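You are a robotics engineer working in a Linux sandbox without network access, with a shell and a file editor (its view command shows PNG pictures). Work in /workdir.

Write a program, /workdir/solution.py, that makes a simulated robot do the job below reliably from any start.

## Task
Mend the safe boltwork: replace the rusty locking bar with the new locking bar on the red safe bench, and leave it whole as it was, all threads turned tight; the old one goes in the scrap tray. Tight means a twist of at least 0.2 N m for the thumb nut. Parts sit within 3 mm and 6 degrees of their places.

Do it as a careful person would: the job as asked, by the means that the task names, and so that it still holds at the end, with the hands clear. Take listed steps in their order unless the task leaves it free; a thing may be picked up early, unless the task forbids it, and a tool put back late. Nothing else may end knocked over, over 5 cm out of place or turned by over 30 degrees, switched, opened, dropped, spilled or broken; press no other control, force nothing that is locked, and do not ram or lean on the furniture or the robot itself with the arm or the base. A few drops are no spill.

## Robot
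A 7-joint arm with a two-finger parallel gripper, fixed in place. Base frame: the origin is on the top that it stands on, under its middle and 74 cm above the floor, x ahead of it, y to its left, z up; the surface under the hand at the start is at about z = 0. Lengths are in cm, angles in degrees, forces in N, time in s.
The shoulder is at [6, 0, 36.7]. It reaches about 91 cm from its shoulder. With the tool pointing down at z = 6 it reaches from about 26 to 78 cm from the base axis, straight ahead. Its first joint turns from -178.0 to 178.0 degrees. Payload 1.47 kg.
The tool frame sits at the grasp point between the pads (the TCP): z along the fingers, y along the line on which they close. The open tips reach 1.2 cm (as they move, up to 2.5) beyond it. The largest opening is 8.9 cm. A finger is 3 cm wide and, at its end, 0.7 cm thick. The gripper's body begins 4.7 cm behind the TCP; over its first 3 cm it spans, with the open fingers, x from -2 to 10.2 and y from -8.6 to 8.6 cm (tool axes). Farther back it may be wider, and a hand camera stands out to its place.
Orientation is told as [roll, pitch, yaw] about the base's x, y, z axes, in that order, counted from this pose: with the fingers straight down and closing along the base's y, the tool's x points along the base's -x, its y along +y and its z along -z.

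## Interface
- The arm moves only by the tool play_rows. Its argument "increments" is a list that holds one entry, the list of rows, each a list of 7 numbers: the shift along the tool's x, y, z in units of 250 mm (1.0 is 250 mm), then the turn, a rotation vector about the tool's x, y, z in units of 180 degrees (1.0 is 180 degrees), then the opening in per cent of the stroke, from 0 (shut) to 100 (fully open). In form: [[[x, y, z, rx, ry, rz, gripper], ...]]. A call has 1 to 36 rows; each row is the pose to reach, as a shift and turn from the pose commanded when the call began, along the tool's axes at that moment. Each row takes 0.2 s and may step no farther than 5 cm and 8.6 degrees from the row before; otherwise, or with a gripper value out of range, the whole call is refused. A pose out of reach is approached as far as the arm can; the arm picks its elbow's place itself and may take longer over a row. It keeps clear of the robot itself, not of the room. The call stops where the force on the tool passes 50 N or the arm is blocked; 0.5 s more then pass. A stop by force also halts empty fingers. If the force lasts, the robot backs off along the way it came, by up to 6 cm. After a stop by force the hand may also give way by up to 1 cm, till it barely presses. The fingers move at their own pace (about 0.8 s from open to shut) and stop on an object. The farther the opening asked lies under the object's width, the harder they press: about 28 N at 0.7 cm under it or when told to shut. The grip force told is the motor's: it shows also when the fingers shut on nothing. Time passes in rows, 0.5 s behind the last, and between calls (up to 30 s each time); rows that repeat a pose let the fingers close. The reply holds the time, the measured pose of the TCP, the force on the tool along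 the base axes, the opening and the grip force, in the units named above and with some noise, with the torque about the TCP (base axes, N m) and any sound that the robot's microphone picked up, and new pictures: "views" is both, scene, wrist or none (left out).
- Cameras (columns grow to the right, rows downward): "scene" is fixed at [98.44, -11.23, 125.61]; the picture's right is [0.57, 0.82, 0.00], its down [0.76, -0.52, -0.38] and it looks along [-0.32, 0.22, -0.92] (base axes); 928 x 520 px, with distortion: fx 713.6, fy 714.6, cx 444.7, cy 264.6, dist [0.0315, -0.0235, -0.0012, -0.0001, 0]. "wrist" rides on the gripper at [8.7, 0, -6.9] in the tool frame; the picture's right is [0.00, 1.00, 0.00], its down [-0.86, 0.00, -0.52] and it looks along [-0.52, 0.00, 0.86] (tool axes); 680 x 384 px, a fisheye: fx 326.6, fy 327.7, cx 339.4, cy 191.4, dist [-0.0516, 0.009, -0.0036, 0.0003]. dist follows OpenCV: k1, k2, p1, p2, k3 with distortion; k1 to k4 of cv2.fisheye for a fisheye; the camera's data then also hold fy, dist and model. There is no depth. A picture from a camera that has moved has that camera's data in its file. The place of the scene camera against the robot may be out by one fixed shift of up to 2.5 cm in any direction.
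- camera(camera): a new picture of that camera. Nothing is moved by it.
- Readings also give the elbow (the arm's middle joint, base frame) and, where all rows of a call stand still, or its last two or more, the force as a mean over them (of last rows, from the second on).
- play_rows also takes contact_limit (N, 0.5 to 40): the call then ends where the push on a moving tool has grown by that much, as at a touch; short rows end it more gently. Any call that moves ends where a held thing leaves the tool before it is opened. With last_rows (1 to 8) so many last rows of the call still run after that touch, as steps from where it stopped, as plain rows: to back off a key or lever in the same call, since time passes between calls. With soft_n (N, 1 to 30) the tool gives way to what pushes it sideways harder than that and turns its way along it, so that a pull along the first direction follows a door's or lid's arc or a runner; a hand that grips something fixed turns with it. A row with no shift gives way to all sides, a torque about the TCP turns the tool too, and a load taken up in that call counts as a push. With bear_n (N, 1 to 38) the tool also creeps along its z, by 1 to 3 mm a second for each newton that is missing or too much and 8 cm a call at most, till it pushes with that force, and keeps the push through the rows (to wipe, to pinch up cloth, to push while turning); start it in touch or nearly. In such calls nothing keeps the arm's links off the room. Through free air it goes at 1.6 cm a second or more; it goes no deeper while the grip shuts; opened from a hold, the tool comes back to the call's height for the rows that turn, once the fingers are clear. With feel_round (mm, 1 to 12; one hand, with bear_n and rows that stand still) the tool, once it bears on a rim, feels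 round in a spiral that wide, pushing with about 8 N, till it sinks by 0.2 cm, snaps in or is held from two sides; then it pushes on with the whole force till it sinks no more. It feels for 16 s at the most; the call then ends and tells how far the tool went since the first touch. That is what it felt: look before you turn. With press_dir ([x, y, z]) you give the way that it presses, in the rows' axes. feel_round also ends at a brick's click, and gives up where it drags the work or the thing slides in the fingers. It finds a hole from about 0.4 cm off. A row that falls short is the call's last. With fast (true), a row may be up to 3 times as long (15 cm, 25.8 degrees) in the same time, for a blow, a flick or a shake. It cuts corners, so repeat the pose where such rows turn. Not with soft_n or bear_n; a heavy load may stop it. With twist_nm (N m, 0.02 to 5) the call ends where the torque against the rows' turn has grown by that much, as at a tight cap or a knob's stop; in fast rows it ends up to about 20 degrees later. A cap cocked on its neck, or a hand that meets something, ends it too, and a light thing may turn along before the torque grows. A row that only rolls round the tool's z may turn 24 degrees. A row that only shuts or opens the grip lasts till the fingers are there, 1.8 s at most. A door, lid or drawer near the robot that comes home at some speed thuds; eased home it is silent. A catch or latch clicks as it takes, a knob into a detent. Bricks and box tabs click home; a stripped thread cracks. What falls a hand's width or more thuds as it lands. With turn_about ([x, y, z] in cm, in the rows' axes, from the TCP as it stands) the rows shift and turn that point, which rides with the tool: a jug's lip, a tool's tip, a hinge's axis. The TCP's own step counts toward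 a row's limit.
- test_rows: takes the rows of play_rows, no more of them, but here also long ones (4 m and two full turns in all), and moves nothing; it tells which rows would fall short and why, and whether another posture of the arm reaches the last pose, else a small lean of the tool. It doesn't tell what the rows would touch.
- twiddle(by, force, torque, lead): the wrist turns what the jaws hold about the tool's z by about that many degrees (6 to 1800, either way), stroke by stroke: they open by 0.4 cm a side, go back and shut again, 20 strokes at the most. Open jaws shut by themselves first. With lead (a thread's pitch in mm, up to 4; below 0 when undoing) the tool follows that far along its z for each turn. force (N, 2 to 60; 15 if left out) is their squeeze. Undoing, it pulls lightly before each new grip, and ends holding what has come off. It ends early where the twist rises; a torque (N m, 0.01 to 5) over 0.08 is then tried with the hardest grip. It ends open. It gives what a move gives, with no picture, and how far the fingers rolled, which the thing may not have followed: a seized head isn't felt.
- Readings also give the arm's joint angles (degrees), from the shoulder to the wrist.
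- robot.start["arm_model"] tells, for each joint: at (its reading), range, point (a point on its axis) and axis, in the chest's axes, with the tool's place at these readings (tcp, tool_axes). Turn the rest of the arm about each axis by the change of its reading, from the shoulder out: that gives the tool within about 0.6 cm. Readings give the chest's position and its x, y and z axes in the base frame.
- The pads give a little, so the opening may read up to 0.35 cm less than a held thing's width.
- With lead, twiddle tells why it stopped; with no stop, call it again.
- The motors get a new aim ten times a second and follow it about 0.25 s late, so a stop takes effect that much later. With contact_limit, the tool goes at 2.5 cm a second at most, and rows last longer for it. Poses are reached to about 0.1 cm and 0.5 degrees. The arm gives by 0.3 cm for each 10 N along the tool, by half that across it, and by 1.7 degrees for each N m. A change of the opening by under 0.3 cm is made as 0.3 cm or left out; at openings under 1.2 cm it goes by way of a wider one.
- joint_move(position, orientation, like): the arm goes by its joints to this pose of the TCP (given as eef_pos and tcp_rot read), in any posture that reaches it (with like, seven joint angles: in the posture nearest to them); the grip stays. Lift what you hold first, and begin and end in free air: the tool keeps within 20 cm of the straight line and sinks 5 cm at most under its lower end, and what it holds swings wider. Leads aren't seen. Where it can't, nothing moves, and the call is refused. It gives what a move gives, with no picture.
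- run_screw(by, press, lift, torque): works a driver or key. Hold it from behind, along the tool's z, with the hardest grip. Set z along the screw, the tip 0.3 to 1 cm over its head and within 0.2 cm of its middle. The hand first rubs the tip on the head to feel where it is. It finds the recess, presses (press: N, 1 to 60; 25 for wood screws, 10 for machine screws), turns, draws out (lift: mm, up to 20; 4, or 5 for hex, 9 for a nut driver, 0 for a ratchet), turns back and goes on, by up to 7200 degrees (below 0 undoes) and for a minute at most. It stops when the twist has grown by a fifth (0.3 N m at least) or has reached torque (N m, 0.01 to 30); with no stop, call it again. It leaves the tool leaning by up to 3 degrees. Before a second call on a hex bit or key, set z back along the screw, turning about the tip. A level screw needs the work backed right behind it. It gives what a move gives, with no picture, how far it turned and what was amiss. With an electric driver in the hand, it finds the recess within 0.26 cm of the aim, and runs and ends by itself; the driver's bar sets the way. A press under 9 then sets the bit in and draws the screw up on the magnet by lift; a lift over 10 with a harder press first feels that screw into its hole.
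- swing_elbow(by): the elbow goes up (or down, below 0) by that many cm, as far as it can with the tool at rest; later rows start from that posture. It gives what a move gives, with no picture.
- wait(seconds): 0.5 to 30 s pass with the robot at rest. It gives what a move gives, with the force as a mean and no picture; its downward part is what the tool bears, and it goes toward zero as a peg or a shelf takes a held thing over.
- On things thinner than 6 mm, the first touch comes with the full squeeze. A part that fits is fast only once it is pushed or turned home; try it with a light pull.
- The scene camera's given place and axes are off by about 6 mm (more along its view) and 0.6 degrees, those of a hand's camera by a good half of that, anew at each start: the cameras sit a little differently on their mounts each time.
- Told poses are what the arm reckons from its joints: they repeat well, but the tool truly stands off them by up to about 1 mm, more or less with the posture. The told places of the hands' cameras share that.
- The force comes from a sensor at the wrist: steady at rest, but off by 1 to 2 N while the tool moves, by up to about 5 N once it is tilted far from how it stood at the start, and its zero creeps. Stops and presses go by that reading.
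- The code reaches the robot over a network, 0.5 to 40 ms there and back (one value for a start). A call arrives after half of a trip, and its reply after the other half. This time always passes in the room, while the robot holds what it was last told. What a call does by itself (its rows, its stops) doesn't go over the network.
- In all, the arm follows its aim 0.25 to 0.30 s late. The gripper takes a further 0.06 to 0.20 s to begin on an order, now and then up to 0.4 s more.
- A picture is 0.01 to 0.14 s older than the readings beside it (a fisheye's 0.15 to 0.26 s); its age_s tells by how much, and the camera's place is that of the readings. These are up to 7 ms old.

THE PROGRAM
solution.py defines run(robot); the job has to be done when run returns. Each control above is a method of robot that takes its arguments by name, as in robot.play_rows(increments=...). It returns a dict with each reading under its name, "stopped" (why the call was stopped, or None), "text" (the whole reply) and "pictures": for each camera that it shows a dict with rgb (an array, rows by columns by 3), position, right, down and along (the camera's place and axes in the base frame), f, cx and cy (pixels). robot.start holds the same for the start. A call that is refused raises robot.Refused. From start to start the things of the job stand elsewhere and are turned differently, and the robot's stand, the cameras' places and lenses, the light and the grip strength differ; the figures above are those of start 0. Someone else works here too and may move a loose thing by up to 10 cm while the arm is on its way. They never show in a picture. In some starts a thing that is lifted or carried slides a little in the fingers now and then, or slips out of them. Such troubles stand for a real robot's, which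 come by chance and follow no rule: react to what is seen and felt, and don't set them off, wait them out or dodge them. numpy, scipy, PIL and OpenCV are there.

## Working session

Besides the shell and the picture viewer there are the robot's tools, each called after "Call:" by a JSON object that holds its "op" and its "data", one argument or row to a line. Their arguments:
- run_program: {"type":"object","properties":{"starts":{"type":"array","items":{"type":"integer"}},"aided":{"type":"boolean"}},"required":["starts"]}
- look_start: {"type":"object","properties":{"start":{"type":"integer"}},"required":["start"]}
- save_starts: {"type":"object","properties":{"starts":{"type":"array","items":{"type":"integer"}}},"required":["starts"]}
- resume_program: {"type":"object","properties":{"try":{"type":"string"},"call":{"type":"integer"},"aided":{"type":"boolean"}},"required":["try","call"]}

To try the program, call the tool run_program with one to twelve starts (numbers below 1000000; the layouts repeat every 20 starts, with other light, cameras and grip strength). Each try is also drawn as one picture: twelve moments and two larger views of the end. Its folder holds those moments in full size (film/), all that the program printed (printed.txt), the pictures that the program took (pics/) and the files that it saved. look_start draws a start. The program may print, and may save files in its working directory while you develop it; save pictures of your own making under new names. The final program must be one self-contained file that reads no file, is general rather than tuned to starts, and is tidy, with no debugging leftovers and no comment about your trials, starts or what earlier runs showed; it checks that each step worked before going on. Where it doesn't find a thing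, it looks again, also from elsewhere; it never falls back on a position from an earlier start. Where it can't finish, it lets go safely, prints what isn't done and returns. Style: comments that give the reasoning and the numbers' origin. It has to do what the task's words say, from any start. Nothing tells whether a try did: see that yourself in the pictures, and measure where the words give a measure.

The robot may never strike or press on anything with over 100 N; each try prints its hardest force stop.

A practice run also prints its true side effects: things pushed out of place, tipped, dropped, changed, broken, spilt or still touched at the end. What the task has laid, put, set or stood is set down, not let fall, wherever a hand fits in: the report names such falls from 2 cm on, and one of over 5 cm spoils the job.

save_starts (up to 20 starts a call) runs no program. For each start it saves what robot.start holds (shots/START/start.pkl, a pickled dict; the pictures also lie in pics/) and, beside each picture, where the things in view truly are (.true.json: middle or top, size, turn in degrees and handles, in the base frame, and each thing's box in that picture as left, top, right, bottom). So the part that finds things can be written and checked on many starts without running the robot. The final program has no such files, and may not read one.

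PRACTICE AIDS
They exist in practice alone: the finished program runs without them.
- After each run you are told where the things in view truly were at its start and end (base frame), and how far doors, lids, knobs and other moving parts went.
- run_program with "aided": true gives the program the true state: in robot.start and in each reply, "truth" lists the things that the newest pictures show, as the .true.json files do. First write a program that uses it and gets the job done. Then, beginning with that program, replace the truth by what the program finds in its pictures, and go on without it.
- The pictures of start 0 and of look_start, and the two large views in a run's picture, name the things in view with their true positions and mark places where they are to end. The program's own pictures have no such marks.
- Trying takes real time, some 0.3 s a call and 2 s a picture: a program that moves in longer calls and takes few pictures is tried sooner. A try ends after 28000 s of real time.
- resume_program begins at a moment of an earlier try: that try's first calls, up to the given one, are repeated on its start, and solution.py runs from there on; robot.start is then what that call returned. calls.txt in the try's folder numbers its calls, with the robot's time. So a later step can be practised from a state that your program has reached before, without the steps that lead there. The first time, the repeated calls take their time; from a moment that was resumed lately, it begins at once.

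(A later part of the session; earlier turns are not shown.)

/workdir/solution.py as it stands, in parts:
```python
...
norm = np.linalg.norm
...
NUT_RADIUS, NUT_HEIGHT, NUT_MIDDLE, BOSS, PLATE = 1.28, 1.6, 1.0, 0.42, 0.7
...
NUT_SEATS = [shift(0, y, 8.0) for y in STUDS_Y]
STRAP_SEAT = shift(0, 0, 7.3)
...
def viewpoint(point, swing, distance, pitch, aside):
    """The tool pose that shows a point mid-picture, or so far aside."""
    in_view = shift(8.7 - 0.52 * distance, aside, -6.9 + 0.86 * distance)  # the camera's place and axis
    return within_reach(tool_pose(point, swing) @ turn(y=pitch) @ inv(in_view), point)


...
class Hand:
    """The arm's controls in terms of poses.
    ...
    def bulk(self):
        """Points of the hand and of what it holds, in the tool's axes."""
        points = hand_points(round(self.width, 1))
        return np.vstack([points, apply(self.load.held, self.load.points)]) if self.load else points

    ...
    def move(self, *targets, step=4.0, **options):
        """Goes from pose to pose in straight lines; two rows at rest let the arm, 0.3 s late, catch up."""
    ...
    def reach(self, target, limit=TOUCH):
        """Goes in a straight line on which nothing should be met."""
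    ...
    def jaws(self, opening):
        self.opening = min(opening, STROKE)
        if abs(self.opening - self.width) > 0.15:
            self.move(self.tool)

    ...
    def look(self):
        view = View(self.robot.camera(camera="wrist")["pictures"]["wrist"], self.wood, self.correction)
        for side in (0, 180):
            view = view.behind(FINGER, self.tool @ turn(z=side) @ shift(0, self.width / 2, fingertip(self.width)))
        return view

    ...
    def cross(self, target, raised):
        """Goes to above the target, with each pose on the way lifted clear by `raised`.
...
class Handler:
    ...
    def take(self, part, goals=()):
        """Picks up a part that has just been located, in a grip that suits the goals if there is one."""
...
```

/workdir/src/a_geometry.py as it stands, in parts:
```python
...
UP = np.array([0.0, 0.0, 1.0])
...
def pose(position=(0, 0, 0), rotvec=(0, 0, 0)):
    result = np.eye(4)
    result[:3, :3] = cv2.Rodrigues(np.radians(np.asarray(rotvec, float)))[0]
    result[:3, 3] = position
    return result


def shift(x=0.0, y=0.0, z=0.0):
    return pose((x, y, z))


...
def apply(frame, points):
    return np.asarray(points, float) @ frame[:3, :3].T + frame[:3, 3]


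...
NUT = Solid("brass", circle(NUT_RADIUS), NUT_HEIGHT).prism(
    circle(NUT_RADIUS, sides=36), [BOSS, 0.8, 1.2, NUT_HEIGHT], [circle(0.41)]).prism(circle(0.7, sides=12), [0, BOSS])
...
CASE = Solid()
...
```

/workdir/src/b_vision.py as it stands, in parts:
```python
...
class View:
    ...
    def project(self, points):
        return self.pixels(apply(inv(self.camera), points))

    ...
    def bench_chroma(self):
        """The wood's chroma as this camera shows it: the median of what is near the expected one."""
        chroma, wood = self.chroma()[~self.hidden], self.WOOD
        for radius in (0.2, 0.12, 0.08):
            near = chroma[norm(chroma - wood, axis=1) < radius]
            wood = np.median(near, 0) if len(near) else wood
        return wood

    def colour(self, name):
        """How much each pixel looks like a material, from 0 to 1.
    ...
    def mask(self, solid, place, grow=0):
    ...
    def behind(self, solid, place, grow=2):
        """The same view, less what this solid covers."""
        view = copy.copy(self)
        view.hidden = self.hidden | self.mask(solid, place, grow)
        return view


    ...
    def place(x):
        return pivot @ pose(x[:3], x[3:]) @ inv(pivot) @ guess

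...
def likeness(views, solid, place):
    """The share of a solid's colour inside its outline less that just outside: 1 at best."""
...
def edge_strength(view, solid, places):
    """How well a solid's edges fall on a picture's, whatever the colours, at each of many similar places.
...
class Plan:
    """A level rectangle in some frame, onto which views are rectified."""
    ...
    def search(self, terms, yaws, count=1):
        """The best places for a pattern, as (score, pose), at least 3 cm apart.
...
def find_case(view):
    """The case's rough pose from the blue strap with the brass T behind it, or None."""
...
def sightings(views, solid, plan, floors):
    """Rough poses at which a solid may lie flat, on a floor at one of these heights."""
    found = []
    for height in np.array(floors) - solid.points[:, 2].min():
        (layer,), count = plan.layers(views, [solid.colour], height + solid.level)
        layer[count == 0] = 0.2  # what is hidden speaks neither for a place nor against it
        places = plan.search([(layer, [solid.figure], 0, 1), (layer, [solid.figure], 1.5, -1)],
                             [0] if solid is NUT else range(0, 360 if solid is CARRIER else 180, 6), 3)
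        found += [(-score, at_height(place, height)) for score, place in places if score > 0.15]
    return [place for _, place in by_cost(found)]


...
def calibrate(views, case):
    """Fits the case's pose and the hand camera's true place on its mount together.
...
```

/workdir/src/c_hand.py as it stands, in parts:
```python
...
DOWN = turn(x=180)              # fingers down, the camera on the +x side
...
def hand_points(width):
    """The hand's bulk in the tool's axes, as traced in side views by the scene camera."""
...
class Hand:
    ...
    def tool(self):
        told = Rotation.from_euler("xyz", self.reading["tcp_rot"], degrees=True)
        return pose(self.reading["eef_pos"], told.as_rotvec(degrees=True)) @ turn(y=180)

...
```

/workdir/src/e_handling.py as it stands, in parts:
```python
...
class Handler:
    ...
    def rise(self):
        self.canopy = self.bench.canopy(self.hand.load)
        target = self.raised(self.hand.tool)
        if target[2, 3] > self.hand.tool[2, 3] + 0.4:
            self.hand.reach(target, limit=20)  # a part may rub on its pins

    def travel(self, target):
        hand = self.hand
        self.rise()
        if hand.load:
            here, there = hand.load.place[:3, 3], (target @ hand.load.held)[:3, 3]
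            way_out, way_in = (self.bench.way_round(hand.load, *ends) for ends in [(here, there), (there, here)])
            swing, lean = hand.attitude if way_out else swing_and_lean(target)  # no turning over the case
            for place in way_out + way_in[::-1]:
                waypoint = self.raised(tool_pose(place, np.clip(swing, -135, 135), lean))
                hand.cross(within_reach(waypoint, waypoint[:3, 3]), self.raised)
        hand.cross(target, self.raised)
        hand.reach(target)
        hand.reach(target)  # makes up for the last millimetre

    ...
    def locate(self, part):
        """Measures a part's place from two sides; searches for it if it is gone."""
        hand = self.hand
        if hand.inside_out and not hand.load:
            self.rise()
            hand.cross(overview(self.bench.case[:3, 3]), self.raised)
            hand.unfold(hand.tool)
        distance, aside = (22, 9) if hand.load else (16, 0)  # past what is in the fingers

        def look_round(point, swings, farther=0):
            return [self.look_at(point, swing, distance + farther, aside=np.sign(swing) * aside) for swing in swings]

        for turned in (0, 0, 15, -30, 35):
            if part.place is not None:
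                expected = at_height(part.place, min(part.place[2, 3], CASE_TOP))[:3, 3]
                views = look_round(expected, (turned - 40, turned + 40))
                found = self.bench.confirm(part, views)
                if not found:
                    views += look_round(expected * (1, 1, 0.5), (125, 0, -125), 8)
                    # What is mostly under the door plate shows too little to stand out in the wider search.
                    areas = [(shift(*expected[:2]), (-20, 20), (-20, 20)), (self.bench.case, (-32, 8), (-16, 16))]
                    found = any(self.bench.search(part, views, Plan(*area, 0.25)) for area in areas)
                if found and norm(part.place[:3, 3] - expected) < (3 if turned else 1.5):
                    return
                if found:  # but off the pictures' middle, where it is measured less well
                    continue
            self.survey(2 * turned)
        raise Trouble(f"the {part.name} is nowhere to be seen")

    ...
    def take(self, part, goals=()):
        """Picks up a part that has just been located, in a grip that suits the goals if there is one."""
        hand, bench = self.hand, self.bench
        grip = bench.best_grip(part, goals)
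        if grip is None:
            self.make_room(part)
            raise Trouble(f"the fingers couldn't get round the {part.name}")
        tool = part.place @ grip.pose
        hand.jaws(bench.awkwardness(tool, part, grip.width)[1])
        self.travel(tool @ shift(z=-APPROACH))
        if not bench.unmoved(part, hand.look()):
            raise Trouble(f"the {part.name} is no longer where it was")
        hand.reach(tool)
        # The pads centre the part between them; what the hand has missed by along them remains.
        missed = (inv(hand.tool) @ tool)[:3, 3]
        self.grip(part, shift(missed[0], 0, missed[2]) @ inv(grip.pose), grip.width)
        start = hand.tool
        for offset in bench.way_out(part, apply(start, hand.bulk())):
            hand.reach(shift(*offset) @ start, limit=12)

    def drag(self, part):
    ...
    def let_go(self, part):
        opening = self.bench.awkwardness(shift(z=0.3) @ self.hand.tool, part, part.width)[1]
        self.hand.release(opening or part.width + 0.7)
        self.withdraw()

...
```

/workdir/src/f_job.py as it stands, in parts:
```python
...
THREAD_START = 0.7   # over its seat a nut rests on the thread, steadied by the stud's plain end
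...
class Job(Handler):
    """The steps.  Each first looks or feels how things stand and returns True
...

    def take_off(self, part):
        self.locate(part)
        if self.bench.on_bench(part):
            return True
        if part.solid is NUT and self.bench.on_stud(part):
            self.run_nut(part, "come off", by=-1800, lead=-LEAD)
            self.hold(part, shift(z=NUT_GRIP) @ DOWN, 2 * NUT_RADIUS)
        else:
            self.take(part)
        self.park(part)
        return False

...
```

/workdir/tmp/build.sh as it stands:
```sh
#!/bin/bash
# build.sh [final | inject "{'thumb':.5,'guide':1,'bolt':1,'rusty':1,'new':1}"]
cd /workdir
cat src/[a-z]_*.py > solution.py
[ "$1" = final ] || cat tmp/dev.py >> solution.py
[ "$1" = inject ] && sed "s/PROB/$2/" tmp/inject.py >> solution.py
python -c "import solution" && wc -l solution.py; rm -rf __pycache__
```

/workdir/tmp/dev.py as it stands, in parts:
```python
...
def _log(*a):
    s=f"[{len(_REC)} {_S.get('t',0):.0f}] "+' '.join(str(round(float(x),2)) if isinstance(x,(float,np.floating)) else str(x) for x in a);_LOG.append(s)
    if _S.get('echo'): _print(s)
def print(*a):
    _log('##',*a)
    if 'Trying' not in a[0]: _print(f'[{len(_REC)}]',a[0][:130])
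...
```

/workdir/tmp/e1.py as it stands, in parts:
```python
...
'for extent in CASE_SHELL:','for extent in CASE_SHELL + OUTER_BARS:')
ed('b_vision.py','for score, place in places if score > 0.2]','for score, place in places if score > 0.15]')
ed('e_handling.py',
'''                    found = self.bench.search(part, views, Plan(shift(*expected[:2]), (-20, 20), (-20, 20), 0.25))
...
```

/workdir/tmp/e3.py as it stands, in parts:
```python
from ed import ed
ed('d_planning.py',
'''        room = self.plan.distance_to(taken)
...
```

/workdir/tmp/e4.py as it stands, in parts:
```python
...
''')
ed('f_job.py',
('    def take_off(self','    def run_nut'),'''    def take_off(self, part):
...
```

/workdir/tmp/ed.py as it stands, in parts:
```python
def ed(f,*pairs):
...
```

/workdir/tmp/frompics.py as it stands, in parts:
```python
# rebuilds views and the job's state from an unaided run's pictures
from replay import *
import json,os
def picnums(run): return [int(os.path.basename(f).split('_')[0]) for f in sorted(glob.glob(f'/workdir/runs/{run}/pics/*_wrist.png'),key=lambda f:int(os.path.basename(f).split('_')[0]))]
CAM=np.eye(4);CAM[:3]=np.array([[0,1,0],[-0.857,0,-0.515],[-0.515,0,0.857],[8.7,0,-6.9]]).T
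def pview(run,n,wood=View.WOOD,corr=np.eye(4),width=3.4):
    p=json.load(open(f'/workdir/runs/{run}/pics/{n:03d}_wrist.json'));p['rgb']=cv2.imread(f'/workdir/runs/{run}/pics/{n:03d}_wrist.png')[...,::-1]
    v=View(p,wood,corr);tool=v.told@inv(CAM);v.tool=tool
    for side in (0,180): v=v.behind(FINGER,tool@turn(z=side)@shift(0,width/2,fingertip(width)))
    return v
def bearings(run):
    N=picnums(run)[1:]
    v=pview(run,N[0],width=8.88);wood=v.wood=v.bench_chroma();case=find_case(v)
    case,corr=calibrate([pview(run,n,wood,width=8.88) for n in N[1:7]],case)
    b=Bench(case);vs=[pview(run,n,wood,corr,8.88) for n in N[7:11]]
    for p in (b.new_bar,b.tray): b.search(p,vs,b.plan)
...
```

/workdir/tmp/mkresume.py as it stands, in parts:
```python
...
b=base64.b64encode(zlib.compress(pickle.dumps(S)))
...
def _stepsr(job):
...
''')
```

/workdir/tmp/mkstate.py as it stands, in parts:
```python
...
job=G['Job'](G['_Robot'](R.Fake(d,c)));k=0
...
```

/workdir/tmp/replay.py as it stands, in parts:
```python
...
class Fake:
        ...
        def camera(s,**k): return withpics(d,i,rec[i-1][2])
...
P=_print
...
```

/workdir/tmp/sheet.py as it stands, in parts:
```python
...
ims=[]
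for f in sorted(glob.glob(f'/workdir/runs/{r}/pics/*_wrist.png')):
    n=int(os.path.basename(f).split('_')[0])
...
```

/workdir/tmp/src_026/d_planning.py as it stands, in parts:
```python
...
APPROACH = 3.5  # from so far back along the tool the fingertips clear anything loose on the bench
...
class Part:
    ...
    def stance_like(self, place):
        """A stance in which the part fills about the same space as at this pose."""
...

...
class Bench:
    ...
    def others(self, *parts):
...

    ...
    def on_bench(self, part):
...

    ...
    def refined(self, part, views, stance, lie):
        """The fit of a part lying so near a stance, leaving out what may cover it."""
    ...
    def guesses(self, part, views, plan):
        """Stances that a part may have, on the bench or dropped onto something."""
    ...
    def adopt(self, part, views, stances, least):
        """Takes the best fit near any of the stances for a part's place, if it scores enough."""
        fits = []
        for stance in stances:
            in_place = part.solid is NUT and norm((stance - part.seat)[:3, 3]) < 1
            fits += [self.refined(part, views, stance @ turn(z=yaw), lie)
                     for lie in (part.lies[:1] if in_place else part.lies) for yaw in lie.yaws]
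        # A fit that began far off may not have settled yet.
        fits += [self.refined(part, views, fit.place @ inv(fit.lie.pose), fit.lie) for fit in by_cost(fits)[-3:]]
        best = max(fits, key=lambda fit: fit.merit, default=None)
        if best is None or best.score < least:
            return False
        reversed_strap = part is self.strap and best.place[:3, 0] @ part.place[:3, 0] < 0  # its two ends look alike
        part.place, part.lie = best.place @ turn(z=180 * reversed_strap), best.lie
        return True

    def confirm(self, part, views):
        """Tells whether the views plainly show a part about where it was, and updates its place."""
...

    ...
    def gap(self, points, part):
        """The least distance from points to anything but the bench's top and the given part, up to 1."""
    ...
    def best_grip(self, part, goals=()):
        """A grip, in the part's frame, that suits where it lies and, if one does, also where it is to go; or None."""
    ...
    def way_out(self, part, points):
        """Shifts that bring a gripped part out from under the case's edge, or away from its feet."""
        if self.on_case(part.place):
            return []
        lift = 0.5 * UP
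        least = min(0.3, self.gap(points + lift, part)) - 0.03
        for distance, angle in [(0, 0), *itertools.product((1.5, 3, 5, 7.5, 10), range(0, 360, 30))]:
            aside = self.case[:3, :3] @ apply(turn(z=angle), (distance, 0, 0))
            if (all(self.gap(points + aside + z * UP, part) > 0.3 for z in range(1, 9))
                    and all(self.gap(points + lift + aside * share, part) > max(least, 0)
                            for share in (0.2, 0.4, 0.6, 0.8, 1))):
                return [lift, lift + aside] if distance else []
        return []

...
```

View /workdir/tmp/m.png

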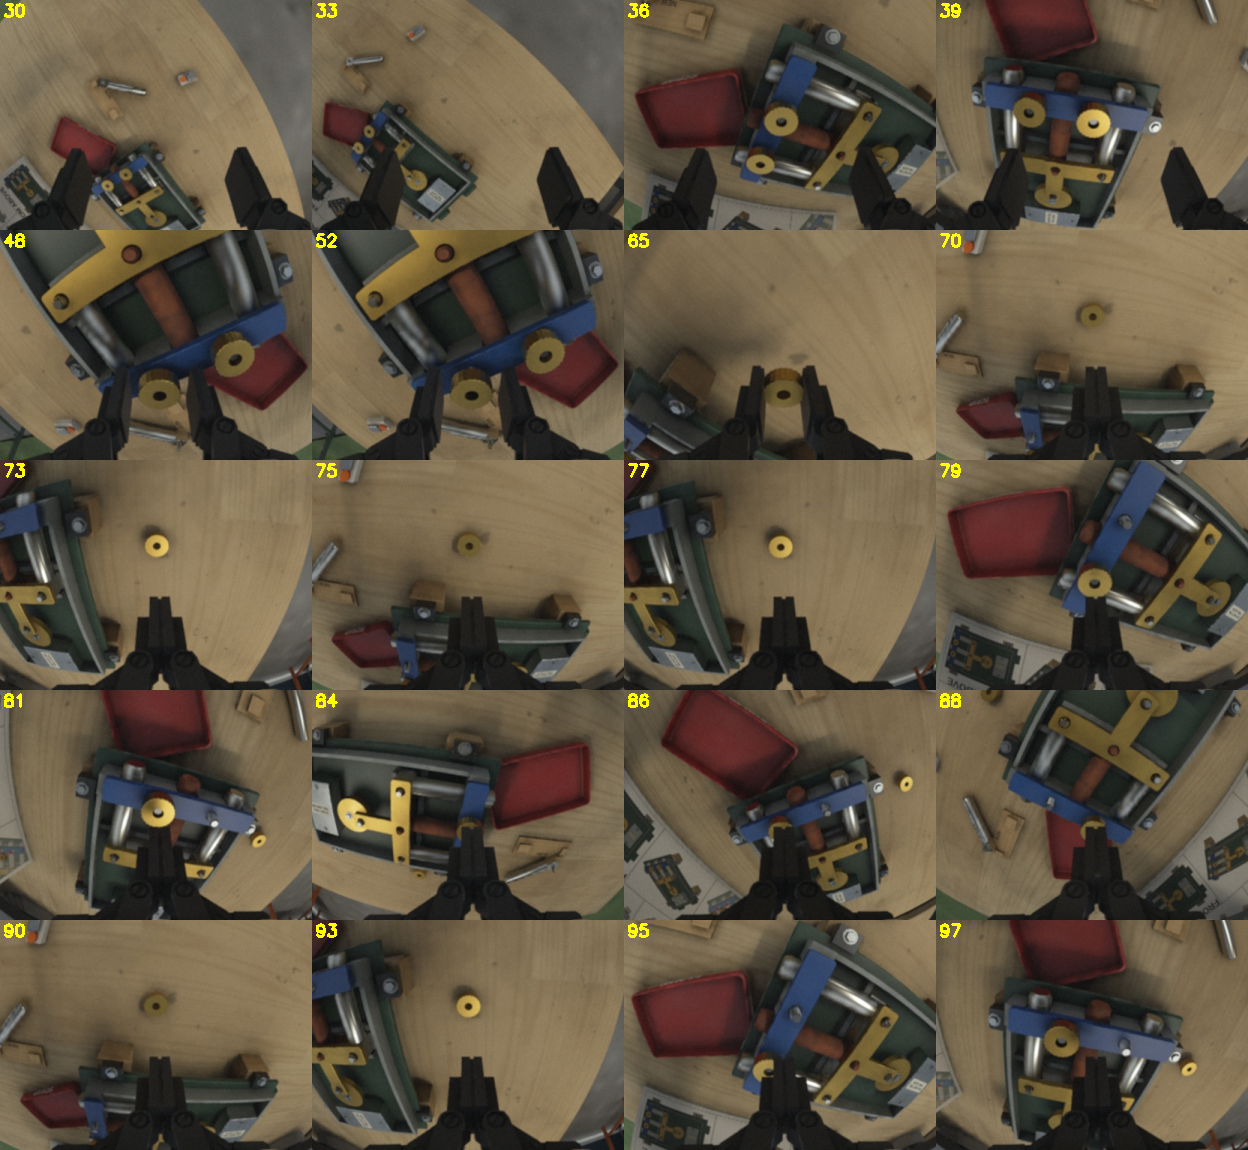

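```bash
cd /workdir/tmp && cat > t34.py <<'E'
from frompics import *
_S['echo']=True
run='036_start136';b,wood,corr=bearings(run)
V=lambda *ns,w=0.0:[pview(run,n,wood,corr,w) for n in ns]
b.confirm(b.nuts[0],V(36,39,w=8.88))
b.nuts[0].place=pose((68.5,2.9,0));b.confirm(b.nuts[0],V(75,77))
n=b.nuts[1]
vs=V(79,81)
f=b.refined(n,vs,n.stance,n.lie);P(f.score,_cf(b,f.place),[(likeness([v],NUT,f.place),edge_strength(v,NUT,f.place[None])) for v in vs])
b.confirm(n,vs)
vs=V(79,81,84,86,88)
plan=Plan(shift(*n.place[:2,3]),(-20,20),(-20,20),.25)
for g in [n.stance]+b.guesses(n,vs,plan):
    f=b.refined(n,vs,g,n.lie);P(_cf(b,g),round(f.score,2),round(f.merit,2),_cf(b,f.place))
ims=[]
for v in vs:
    T=n.seat
    c=v.project(apply(T,(0,0,1))).astype(int);sl=np.s_[max(0,c[1]-60):c[1]+60,c[0]-60:c[0]+60]
    m=v.mask(NUT,T);o=np.dstack([v.colour('brass')*255,m*120,v.hidden*120])
    ims.append(np.vstack([cv2.resize(np.uint8(x[sl]),(260,260),interpolation=cv2.INTER_CUBIC) for x in (v.rgb,o)]))
cv2.imwrite('m.png',np.hstack(ims)[...,::-1])
b.search(n,vs,plan)
E
python t34.py
```

```text
[0 0]  survey new locking bar True 0.99(1.02)/2 0.98(1.08)/1 0.95(1.13)/0 [  15.4  -11.4    1.  -138.6   90. ]  2.1
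[0 0]  survey scrap tray True 1.39(1.37)/0 [ 9.6  6.  -0.  26.8  0. ]  0.2
[0 0]  see thumb nut True 1.30(1.28)/0 [-0.  -2.4  7.9 -0.1  0. ]  0.1
[0 0]  see thumb nut True 1.37(1.35)/0 1.15(1.15)/1 1.05(1.35)/3 0.87(0.87)/2 [ -6.  -16.4  -0.  -45.6   0. ]  0.6
1.0360227 [-0.   2.5  9.   0.1  0. ] [(0.719698965549469, array([0.32], dtype=float32)), (0.6755378246307373, array([0.35], dtype=float32))]
[0 0]  see thumb nut False 1.06(1.04)/0 0.0
[-0.   2.5  8.   0.   0. ] 0.91 0.93 [-0.   2.5  9.  -0.1  0. ]
[ -6.2 -16.4  -0.  -44.9   0. ] 1.28 1.3 [ -6.  -16.4  -0.  -45.    0. ]
[  0.2   2.3   8.5 -44.9   0. ] 0.91 0.93 [ -0.    2.5   9.  -44.8   0. ]
[ -4.3  26.5   7.2 -44.9   0. ] 0.55 0.27 [ -4.7  27.6   6.5 -44.9   0. ]
[0 0]  seek thumb nut True 1.30(1.28)/0 1.09(1.09)/2 1.08(1.08)/1 1.00(1.30)/3 [ -6.  -16.4  -0.  -45.    0. ]  2.0
```

View /workdir/tmp/m.png

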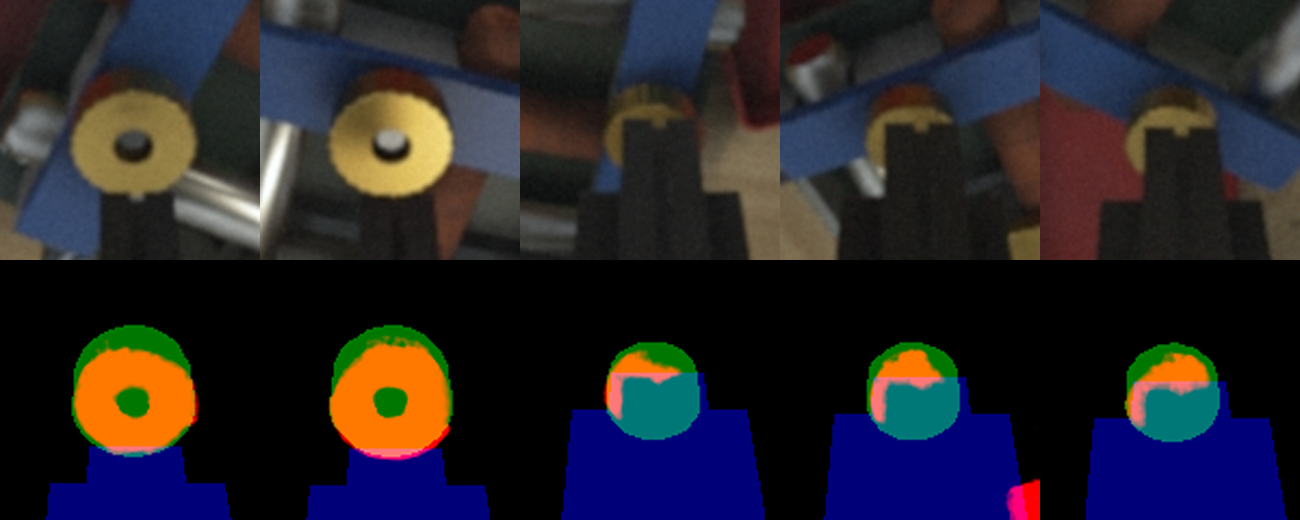

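```bash
cd /workdir && sed -n '345,440p' runs/036_start130/calls.txt | awk '{printf "%s:%s:%s ", $1,$2,substr($4,1,1)}'; echo; ls runs/036_start130/pics | grep png | sed 's/_wrist.png//' | tail -45 | tr '\n' ' '; python tmp/sheet.py 036_start130 385 470 6 0.5
```

```text
345:1159.4:p 346:1160.4:s 347:1160.4:c 348:1169.6:p 349:1169.6:c 350:1173.0:p 351:1173.0:c 352:1175.5:p 353:1177.0:p 354:1181.2:p 355:1182.4:p 356:1182.4:c 357:1184.9:p 358:1186.5:p 359:1187.7:p 360:1190.4:p 361:1194.9:p 362:1197.5:p 363:1198.7:p 364:1199.8:p 365:1199.9:c 366:1201.8:p 367:1203.4:p 368:1204.6:p 369:1205.8:p 370:1205.8:c 371:1207.0:p 372:1211.5:p 373:1212.8:p 374:1215.4:p 375:1219.6:p 376:1223.2:p 377:1223.2:c 378:1225.6:p 379:1225.7:c 380:1228.3:p 381:1228.3:c 382:1230.7:p 383:1230.7:c 384:1235.7:p 385:1235.7:c 386:1239.1:p 387:1239.2:c 388:1242.7:p 389:1246.9:p 390:1248.1:p 391:1248.1:c 392:1250.5:p 393:1252.1:p 394:1254.7:p 395:1257.1:p 396:1260.1:p 397:1262.3:p 398:1263.5:p 399:1264.7:p 400:1264.7:c 401:1265.9:p 402:1268.2:p 403:1271.1:p 404:1273.1:p 405:1275.5:p 406:1276.9:p 407:1278.9:p 408:1278.9:c 409:1282.3:p 410:1282.4:c 411:1283.6:p 412:1285.8:p 413:1287.8:p 414:1289.0:p 415:1354.1:t 416:1354.1:c 417:1355.3:p 418:1418.0:t 419:1418.0:c 420:1419.3:p 421:1453.4:t 422:1456.0:p 423:1457.4:p 424:1457.4:c 425:1460.8:p 426:1460.8:c 427:1462.1:p 428:1464.5:p 429:1465.7:p 430:1467.0:p 431:1467.8:p 432:1468.6:p 433:1469.4:p 434:1470.2:p 435:1471.0:p 436:1471.8:p 437:1472.5:p 438:1473.3:p 439:1474.1:p 440:1474.9:p 
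280 287 294 296 298 301 306 315 321 323 331 335 340 342 360 362 367 370 372 375 377 380 382 384 390 399 404 411 413 415 417 419 421 426 435 443 445 452 455 461 463 492 494 496 498 
```

View /workdir/tmp/m.png

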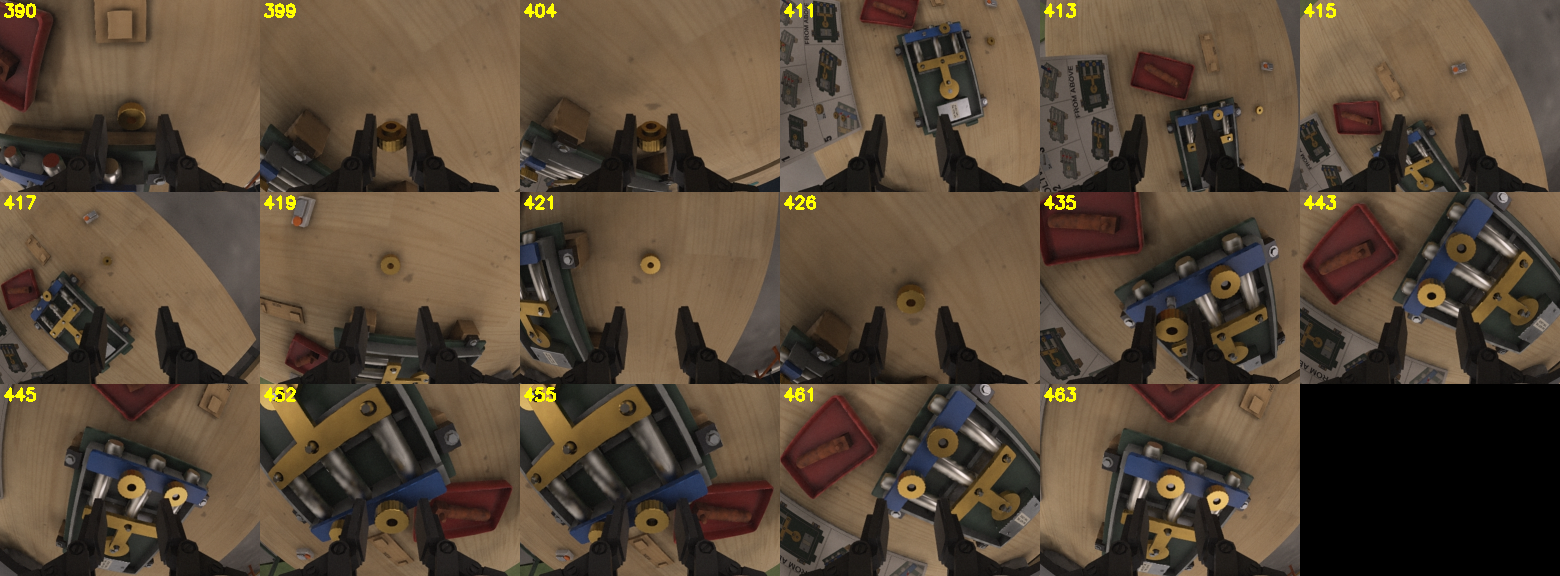

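```bash
cd /workdir && python tmp/sheet.py 036_start130 360 405 4 0.72
```

```text
(no output)
```

View /workdir/tmp/m.png

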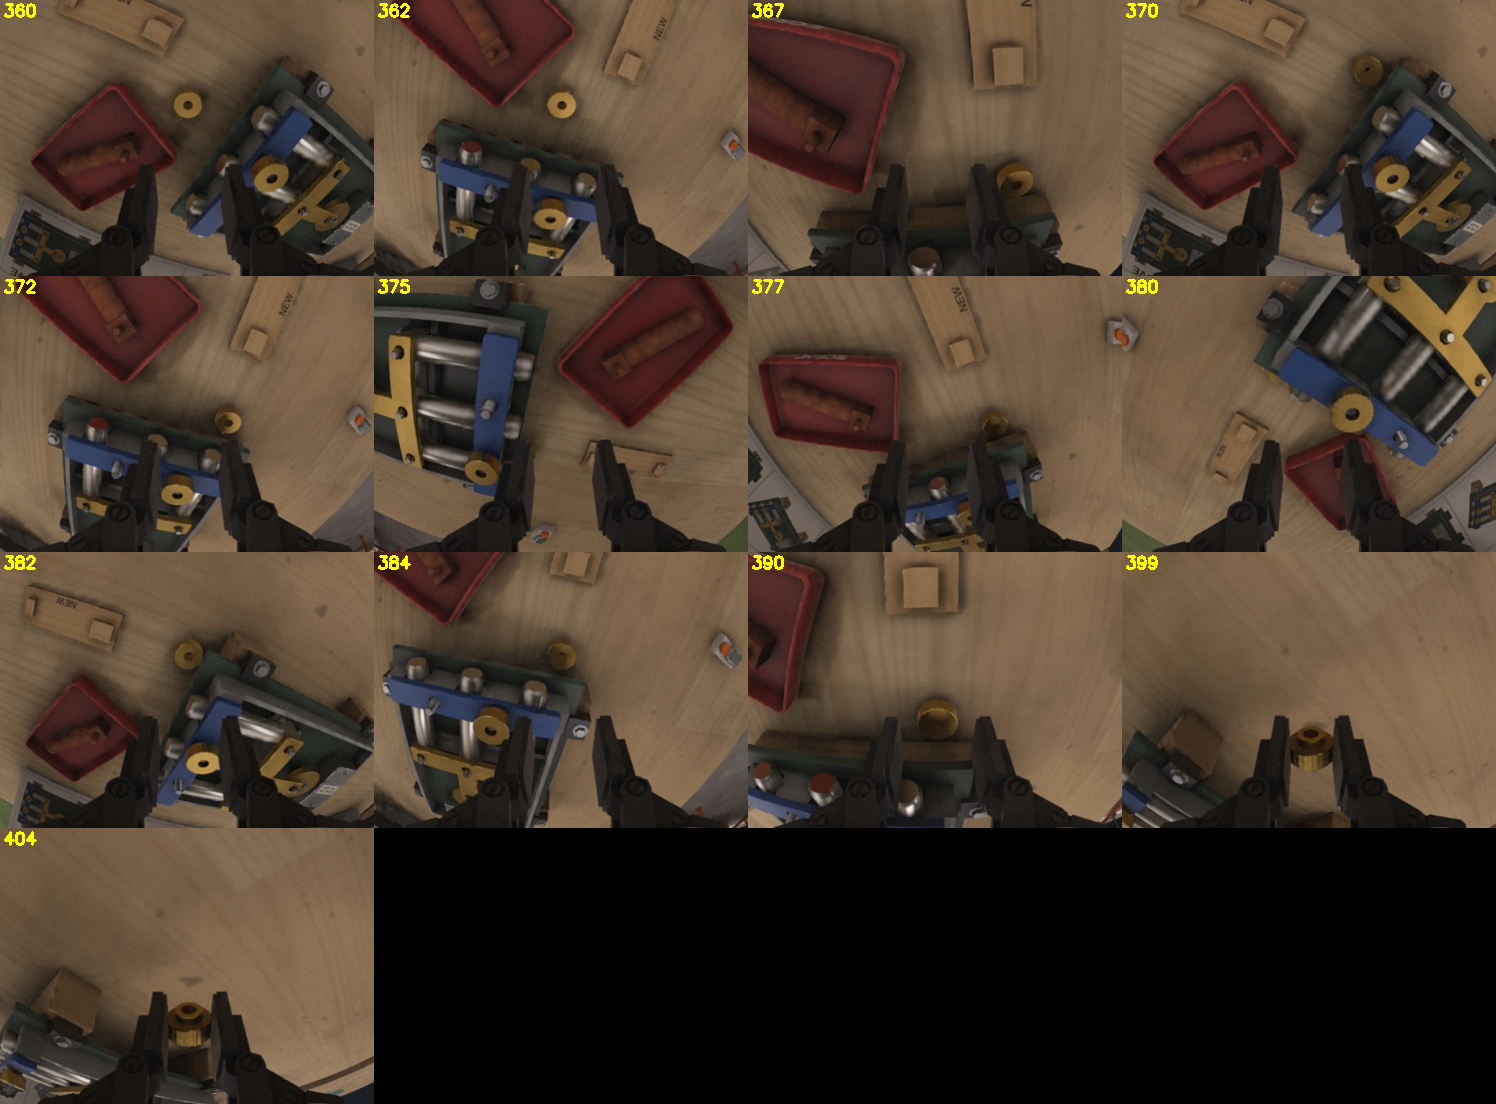

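```bash
cd /workdir/tmp && sed -n '325,360p' ../runs/036_start130/calls.txt | awk '{printf "%s:%s:%s ", $1,$2,substr($4,1,1)}'; echo; cat > t35.py <<'E'
from frompics import *
_S['echo']=True
run='036_start130';b,wood,corr=bearings(run)
V=lambda *ns,w=3.6:[pview(run,n,wood,corr,w) for n in ns]
b.new_bar.place=b.new_bar.seat;b.rusty_bar.place=pose((59.9,37,1.4),(0,0,93))
n=b.nuts[1];v=V(360)[0]
d=v.camera[:3,2];n.place=shift(*(v.camera[:3,3]-d*v.camera[2,3]/d[2]))
b.confirm(n,V(360,362))
b.search(n,V(370,372,375,377,380,w=4),Plan(shift(*n.place[:2,3]),(-20,20),(-20,20),.25))
b.confirm(n,V(382,384,w=4))
P('lie',[n.lie is l for l in n.lies])
goals=[(0, n.seat @ pose((0, 0, THREAD_START), (0, 0, yaw))) for yaw in range(0, 360, 30)] if n.upright else ()
g=b.best_grip(n,goals);tool=n.place@g.pose
P('tool',_cf(b,tool@DOWN),'seen',_cf(b,V(390)[0].tool@shift(z=APPROACH)@DOWN))
pts=np.vstack([apply(tool,hand_points(2.4)),apply(n.place,n.points)])
P(b.way_out(n,pts),[round(b.gap(pts+z*UP,n),2) for z in range(9)])
for k in (399,404): P(k,_cf(b,V(k)[0].tool@DOWN))
ims=[]
for v in V(367,370,372,377,382,384,390,w=4):
    T=n.place
    c=v.project(apply(T,(0,0,.8))).astype(int);sl=np.s_[max(0,c[1]-45):c[1]+45,c[0]-45:c[0]+45]
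    m=v.mask(NUT,T);o=np.dstack([v.colour('brass')*255,m*120,v.behind(CASE,b.case,0).hidden*120])
    ims.append(np.vstack([cv2.resize(np.uint8(np.clip(x[sl],0,255)),(220,220),interpolation=cv2.INTER_CUBIC) for x in (v.rgb*1.6,o)]))
cv2.imwrite('m.png',np.hstack(ims)[...,::-1])
pickle.dump((dict(case=b.case,corr=corr,wood=wood,clutter=b.clutter.astype('f2'),seen=b.seen,places=[(p.place,[p.lie is l for l in p.lies].index(True) if p is n else 0) for p in b.parts])),open('s130.pk','wb'))
E
python t35.py
```

```text
325:1118.7:p 326:1121.7:p 327:1121.7:c 328:1125.1:p 329:1125.1:c 330:1127.5:p 331:1129.3:p 332:1133.4:p 333:1134.6:p 334:1134.7:c 335:1138.9:p 336:1141.5:p 337:1141.5:c 338:1144.9:p 339:1144.9:c 340:1149.1:p 341:1150.1:s 342:1150.2:c 343:1154.8:p 344:1154.8:c 345:1159.4:p 346:1160.4:s 347:1160.4:c 348:1169.6:p 349:1169.6:c 350:1173.0:p 351:1173.0:c 352:1175.5:p 353:1177.0:p 354:1181.2:p 355:1182.4:p 356:1182.4:c 357:1184.9:p 358:1186.5:p 359:1187.7:p 360:1190.4:p 
[0 0]  survey new locking bar True 0.96(1.04)/0 0.84(0.98)/1 0.82(0.99)/2 [ 16.8  -6.6   1.6 134.4   0. ]  2.3
[0 0]  survey scrap tray True 1.46(1.44)/0 [12.2  8.9  0.  63.3  0. ]  0.2
[0 0]  see thumb nut False 0.16(0.16)/2 0.13(0.13)/1 -0.01(0.11)/0 -0.02(0.12)/3 0.6
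[0 0]  seek thumb nut True 1.06(1.12)/0 1.00(1.00)/1 0.92(0.92)/2 0.91(1.13)/3 [  3.   -6.8   0.  -45.    0. ]  4.1
[0 0]  see thumb nut True 1.25(1.29)/0 1.17(1.17)/1 1.06(1.30)/3 0.93(0.93)/2 [  3.   -6.9   0.  -45.1   0. ]  0.6
lie [True, False, False, False]
[0 0]  grip thumb nut 2.6 [0.7 0.7 2.8] lean 0 [1.55 4.  ] 0.5
tool [ 4.  -6.9  2.8 -0.1  0. ] seen [ 3.9 -6.8  2.8 -0.2  0. ]
[0 0]  way out [1.06 1.06 0.5 ]
[array([0. , 0. , 0.5]), array([1.06, 1.06, 0.5 ])] [np.float64(0.14), np.float64(0.14), np.float64(0.0), np.float64(0.0), np.float64(0.0), np.float64(0.0), np.float64(0.0), np.float64(0.34), np.float64(0.59)]
399 [ -5.3 -18.5   6.6 -39.9   0. ]
404 [ -4.8 -19.    6.9 -39.9  16.7]
```

View /workdir/tmp/m.png

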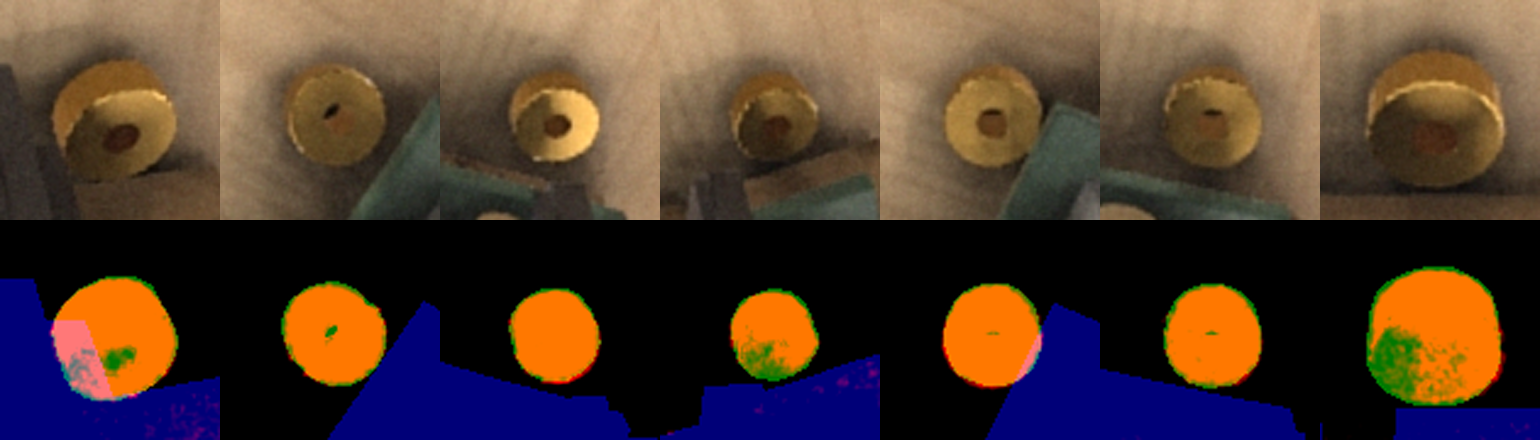

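```bash
cd /workdir && tmp/build.sh final && cat >> solution.py <<'E'

def run(robot):
    h=Hand(robot);h.opening=0
    def say(t): print(t,{k:h.reading.get(k) for k in ('eef_pos','tcp_rot','ft_force','ft_torque','width','stopped')})
    say('start');robot.camera(camera='wrist');robot.camera(camera='scene')
    s=h.tool
    h.move(shift(z=.5)@s,step=.5,contact_limit=12);say('lift')
    robot.camera(camera='wrist')
    h.move(shift(1.06,1.06,.5)@s,step=.5,contact_limit=12);say('aside')
    robot.camera(camera='wrist')
    h.move(shift(1.06,1.06,9)@s,step=.5,contact_limit=20);say('rise')
    robot.camera(camera='wrist')
E
```

```text
1899 solution.py
```

Call:
{"op": "resume_program", "data": {
  "try": "036_start130",
  "call": 358
}}

```text
start 130: the program ran to its end; ended at 1194 s after 8 calls; force stops 0; side effects: sd nut2 is still touched; picture: runs/037_start130/film.png
truly, at the start (base frame, cm): locking bar middle [58.8, 16.4, 6.9], turned 45.0 degrees; locking bar middle [74.2, 29.2, 2.2], turned 180.0 degrees; locking bar middle [51.8, 23.5, 6.9], turned 45.0 degrees; bolt carrier middle [50.4, 15.0, 7.6], turned 45.0 degrees; guide strap middle [57.5, 22.2, 7.6], turned 45.0 degrees; thumb nut middle [59.3, 20.5, 8.8], turned 45.0 degrees; thumb nut middle [55.8, 24.0, 8.8], turned 45.0 degrees; rusty locking bar middle [55.3, 20.0, 6.9], turned 45.0 degrees; scrap tray top [59.8, 37.0, 0.4], turned 108.0 degrees
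truly, at the end (base frame, cm): locking bar middle [58.8, 16.4, 6.9], turned 45.0 degrees; locking bar middle [55.3, 19.9, 6.9], turned 45.0 degrees; locking bar middle [51.8, 23.5, 6.9], turned 45.0 degrees; bolt carrier middle [50.4, 15.1, 7.6], turned 45.0 degrees; guide strap middle [57.6, 22.3, 7.6], turned 45.0 degrees; thumb nut middle [59.3, 20.5, 8.8], turned -149.0 degrees; thumb nut middle [66.0, 20.1, 9.9], turned -132.0 degrees; rusty locking bar middle [59.9, 37.0, 2.1], turned 93.0 degrees; scrap tray top [59.8, 37.0, 0.4], turned 108.0 degrees; scrap tray middle [59.8, 37.0, 1.2], turned 108.0 degrees; motor block middle [81.3, 10.6, 1.1], turned 31.0 degrees; leaflet middle [34.3, 48.0, 13.3], turned 41.0 degrees
start {'eef_pos': [65.65, 19.73, 2.9], 'tcp_rot': [0.0, 0.2, -135.4], 'ft_force': [8.8, -3.5, -0.4], 'ft_torque': [0.12, 0.13, 0.11], 'width': 2.61, 'stopped': None}
lift {'eef_pos': [65.65, 19.73, 2.94], 'tcp_rot': [-0.1, 0.1, -135.4], 'ft_force': [14.1, -1.8, -9.0], 'ft_torque': [0.14, 0.13, 0.08], 'width': 2.61, 'stopped': None}
aside {'eef_pos': [66.31, 21.35, 3.73], 'tcp_rot': [0.3, 0.2, -135.1], 'ft_force': [-0.4, -0.6, -1.0], 'ft_torque': [0.11, -0.05, 0.01], 'width': 2.61, 'stopped': None}
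rise {'eef_pos': [66.69, 20.78, 11.96], 'tcp_rot': [0.1, -0.1, -135.1], 'ft_force': [-0.3, -0.2, -1.0], 'ft_torque': [0.05, -0.02, 0.01], 'width': 2.61, 'stopped': None}
```

```bash
cd /workdir/tmp && cat > e2.py <<'E'
from ed import ed
ed('b_vision.py',
'''    """Rough poses at which a solid may lie flat, on a floor at one of these heights."""
    found = []
''','''    """Rough poses at which a solid may lie flat, on a floor at one of these heights."""
    found, neutral = [], 0.2  # what is hidden speaks neither for a place nor against it, and alone is no sighting
''',
"layer[count == 0] = 0.2  # what is hidden speaks neither for a place nor against it","layer[count == 0] = neutral",
'for score, place in places if score > 0.15]','for score, place in places if score > neutral]')
ed('d_planning.py',
'''        best = max(fits, key=lambda fit: fit.merit, default=None)
''','''        for twin in self.others(part):
            if twin.solid is part.solid:  # a fit for one nut may have settled on the other
                taken = twin.stance_like(twin.place)
                fits = [fit for fit in fits if norm((part.stance_like(fit.place) - taken)[:3, 3]) > NUT_RADIUS]
        best = max(fits, key=lambda fit: fit.merit, default=None)
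''',
'''                return [lift, lift + aside] if distance else []
''','''                # Outward from the first, since a finger that touches the edge would jam on it.
                return [lift + 0.2 * aside, lift + aside] if distance else []
''')
ed('e_handling.py',
'''        self.rise()
        self.hand.cross(viewpoint(point, swing, distance, pitch, aside), self.raised)
        view, load = self.hand.look(), self.hand.load
        return view.behind(load.solid, load.place, 12) if load else view
''','''        hand, load = self.hand, self.hand.load
        self.rise()
        if not load and hand.width < 3:  # shut fingers would hide the middle of the picture
            hand.jaws(4)
        hand.cross(viewpoint(point, swing, distance, pitch, aside), self.raised)
        view = hand.look()
        return view.behind(load.solid, load.place, 12) if load else view
''',
'''"""Measures a part's place from two sides; searches for it if it is gone."""''',
'''"""Measures a part's place from two sides, searching for it if it is gone; returns the views."""''',
'''(3 if turned else 1.5):
                    return
''','''(3 if turned else 1.5):
                    return views
''',
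'''        start = hand.tool
        for offset in bench.way_out(part, apply(start, hand.bulk())):
            hand.reach(shift(*offset) @ start, limit=12)
''','''        self.lift(part)

    def lift(self, part):
        """Lifts a part that has just been gripped.  One that doesn't come is let go, not forced."""
        hand, start = self.hand, self.hand.tool
        try:
            for offset in self.bench.way_out(part, apply(start, hand.bulk())):
                hand.reach(shift(*offset) @ start, limit=12)
            self.rise()
        except Trouble:
            if hand.load and hand.tool[2, 3] < start[2, 3] + 0.7:
                self.let_go(part)
            raise
''')
ed('f_job.py',
'''    def take_off(self, part):
        self.locate(part)
        if self.bench.on_bench(part):
            return True
''','''    def take_off(self, part):
        views = self.locate(part)
        if self.bench.on_bench(part):
            return True
        for nut in self.bench.nuts:  # the strap isn't pulled unless both studs are seen bare
            if part is self.bench.strap and likeness(views, NUT, nut.seat) > 0.4:
                nut.place, nut.lie, part = nut.seat, nut.lies[0], nut
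''')
E
python e2.py && cd .. && tmp/build.sh final && awk 'length>120' solution.py && cd tmp && python t34.py | tail -6
cat > t36.py <<'E'
# likeness of a nut at each seat, in the views aimed at the strap (studs bare) and at the first nut (nuts on)
from frompics import *
from multiprocessing import Pool
def one(run):
    N=picnums(run)[1:]
    v=pview(run,N[0],width=8.88);wood=v.wood=v.bench_chroma();case=find_case(v)
    case,corr=calibrate([pview(run,n,wood,width=8.88) for n in N[1:7]],case)
    def aimed(n,pt):
        p=json.load(open(f'/workdir/runs/{run}/pics/{n:03d}_wrist.json'))
        return norm((np.array(p['position'])+16*np.array(p['along'])-pt)[:2])<0.7
    on=[pview(run,n,wood,corr,8.88) for n in N[11:13]]
    S=[n for n in N[13:] if aimed(n,(case@STRAP_SEAT)[:3,3])][:2]
    off=[pview(run,n,wood,corr,0 if run.endswith('136') else 4) for n in S]
    return run,S,[round(likeness(v,NUT,case@s),2) for v in (on,off) for s in NUT_SEATS]
runs=[os.path.basename(d) for d in sorted(glob.glob('/workdir/runs/03[346]_start*'))]
with Pool(4) as p:
    for r in p.map(one,runs): P(*r)
E
time OMP_NUM_THREADS=1 python t36.py
```

```text
1920 solution.py
1.0360227 [-0.   2.5  9.   0.1  0. ] [(0.719698965549469, array([0.32], dtype=float32)), (0.6755378246307373, array([0.35], dtype=float32))]
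[0 0]  see thumb nut False 1.06(1.04)/0 0.0
[-0.   2.5  8.   0.   0. ] 0.91 0.93 [-0.   2.5  9.  -0.1  0. ]
[  0.2   2.3   8.5 -44.9   0. ] 0.91 0.93 [ -0.    2.5   9.  -44.8   0. ]
[ -4.3  26.5   7.2 -44.9   0. ] 0.55 0.27 [ -4.7  27.6   6.5 -44.9   0. ]
[0 0]  seek thumb nut True 0.93(0.91)/0 0.48(0.48)/3 0.48(0.48)/1 0.39(0.39)/2 [-0.   2.5  9.  -0.1  0. ]  1.0
033_start108 [118, 120] [0.6, 0.76, 0.0, 0.0]
033_start109 [117, 119] [0.72, 0.74, 0.0, 0.0]
033_start110 [117, 119] [0.74, 0.7, 0.0, 0.0]
033_start111 [118, 120] [0.71, 0.7, 0.0, 0.0]
033_start112 [116, 118] [0.74, 0.74, 0.0, 0.0]
033_start113 [117, 119] [0.69, 0.73, 0.0, 0.0]
033_start114 [119, 121] [0.73, 0.75, 0.0, 0.0]
033_start115 [126, 129] [0.74, 0.73, 0.0, 0.0]
033_start116 [115, 117] [0.71, 0.65, 0.0, 0.0]
033_start117 [120, 122] [0.73, 0.74, 0.0, 0.0]
034_start118 [115, 117] [0.72, 0.73, 0.0, 0.0]
034_start119 [117, 119] [0.73, 0.71, 0.0, 0.0]
034_start120 [111, 113] [0.72, 0.69, 0.0, 0.0]
034_start121 [123, 126] [0.73, 0.73, 0.0, 0.0]
034_start122 [114, 116] [0.74, 0.75, 0.0, 0.0]
034_start123 [114, 116] [0.73, 0.72, 0.0, 0.0]
034_start124 [115, 117] [0.72, 0.73, 0.0, 0.0]
034_start125 [114, 116] [0.73, 0.75, 0.0, 0.0]
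034_start126 [112, 114] [0.71, 0.74, 0.0, 0.0]
034_start127 [119, 121] [0.75, 0.75, 0.0, 0.0]
036_start128 [114, 116] [0.75, 0.75, 0.0, 0.0]
036_start129 [113, 115] [0.71, 0.75, 0.0, 0.0]
036_start130 [121, 123] [0.75, 0.75, 0.0, 0.0]
036_start131 [116, 118] [0.71, 0.7, -0.0, 0.0]
036_start132 [117, 119] [0.64, 0.74, 0.0, 0.0]
036_start133 [118, 120] [0.75, 0.75, 0.0, 0.0]
036_start134 [117, 119] [0.78, 0.75, 0.0, 0.0]
036_start135 [116, 118] [0.71, 0.74, 0.0, 0.0]
036_start136 [95, 97] [0.71, 0.67, 0.0, 0.65]
036_start137 [113, 115] [0.68, 0.75, 0.0, 0.0]
real	0m33.567s
user	1m3.591s
sys	0m1.768s
```

```bash
cd /workdir/tmp && python - <<'E'
from ed import ed
ed('f_job.py',
'''        for nut in self.bench.nuts:  # the strap isn't pulled unless both studs are seen bare
            if part is self.bench.strap and likeness(views, NUT, nut.seat) > 0.4:
''','''        for nut in self.bench.nuts:  # the strap isn't pulled unless both studs are seen bare
            if part is self.bench.strap and likeness(views, NUT, nut.seat) > 0.3:  # 0.7 with a nut, 0 without
''')
E
cat > t37.py <<'E'
from frompics import *
run='036_start136';b,wood,corr=bearings(run)
b.nuts[0].place=pose((68.5,2.9,0));b.nuts[1].place=pose((68.5,2.9,0))
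pickle.dump(dict(case=b.case,corr=corr,wood=wood,clutter=b.clutter.astype('f2'),seen=b.seen,places=[(p.place,[p.lie is l for l in p.lies].index(True)) for p in b.parts],step=3,reading={'eef_pos':[0,0,0]},load=None),open('st_036_start136_77.pk','wb'))
E
python t37.py; cd ..; tmp/build.sh && python tmp/mkresume.py 1 036_start136:77 && cat >> solution.py <<'E'
def _stepsx(job):
    s=_stepsr(job)
    try:
        job.locate(job.bench.strap);job.take(job.bench.strap)
    except Trouble as t: _log('locked strap:',t,job.hand.load,job.hand.width)
    return s
Job.steps=_stepsx
E
python -c "import solution"; rm -rf __pycache__
```

```text
2000 solution.py
```

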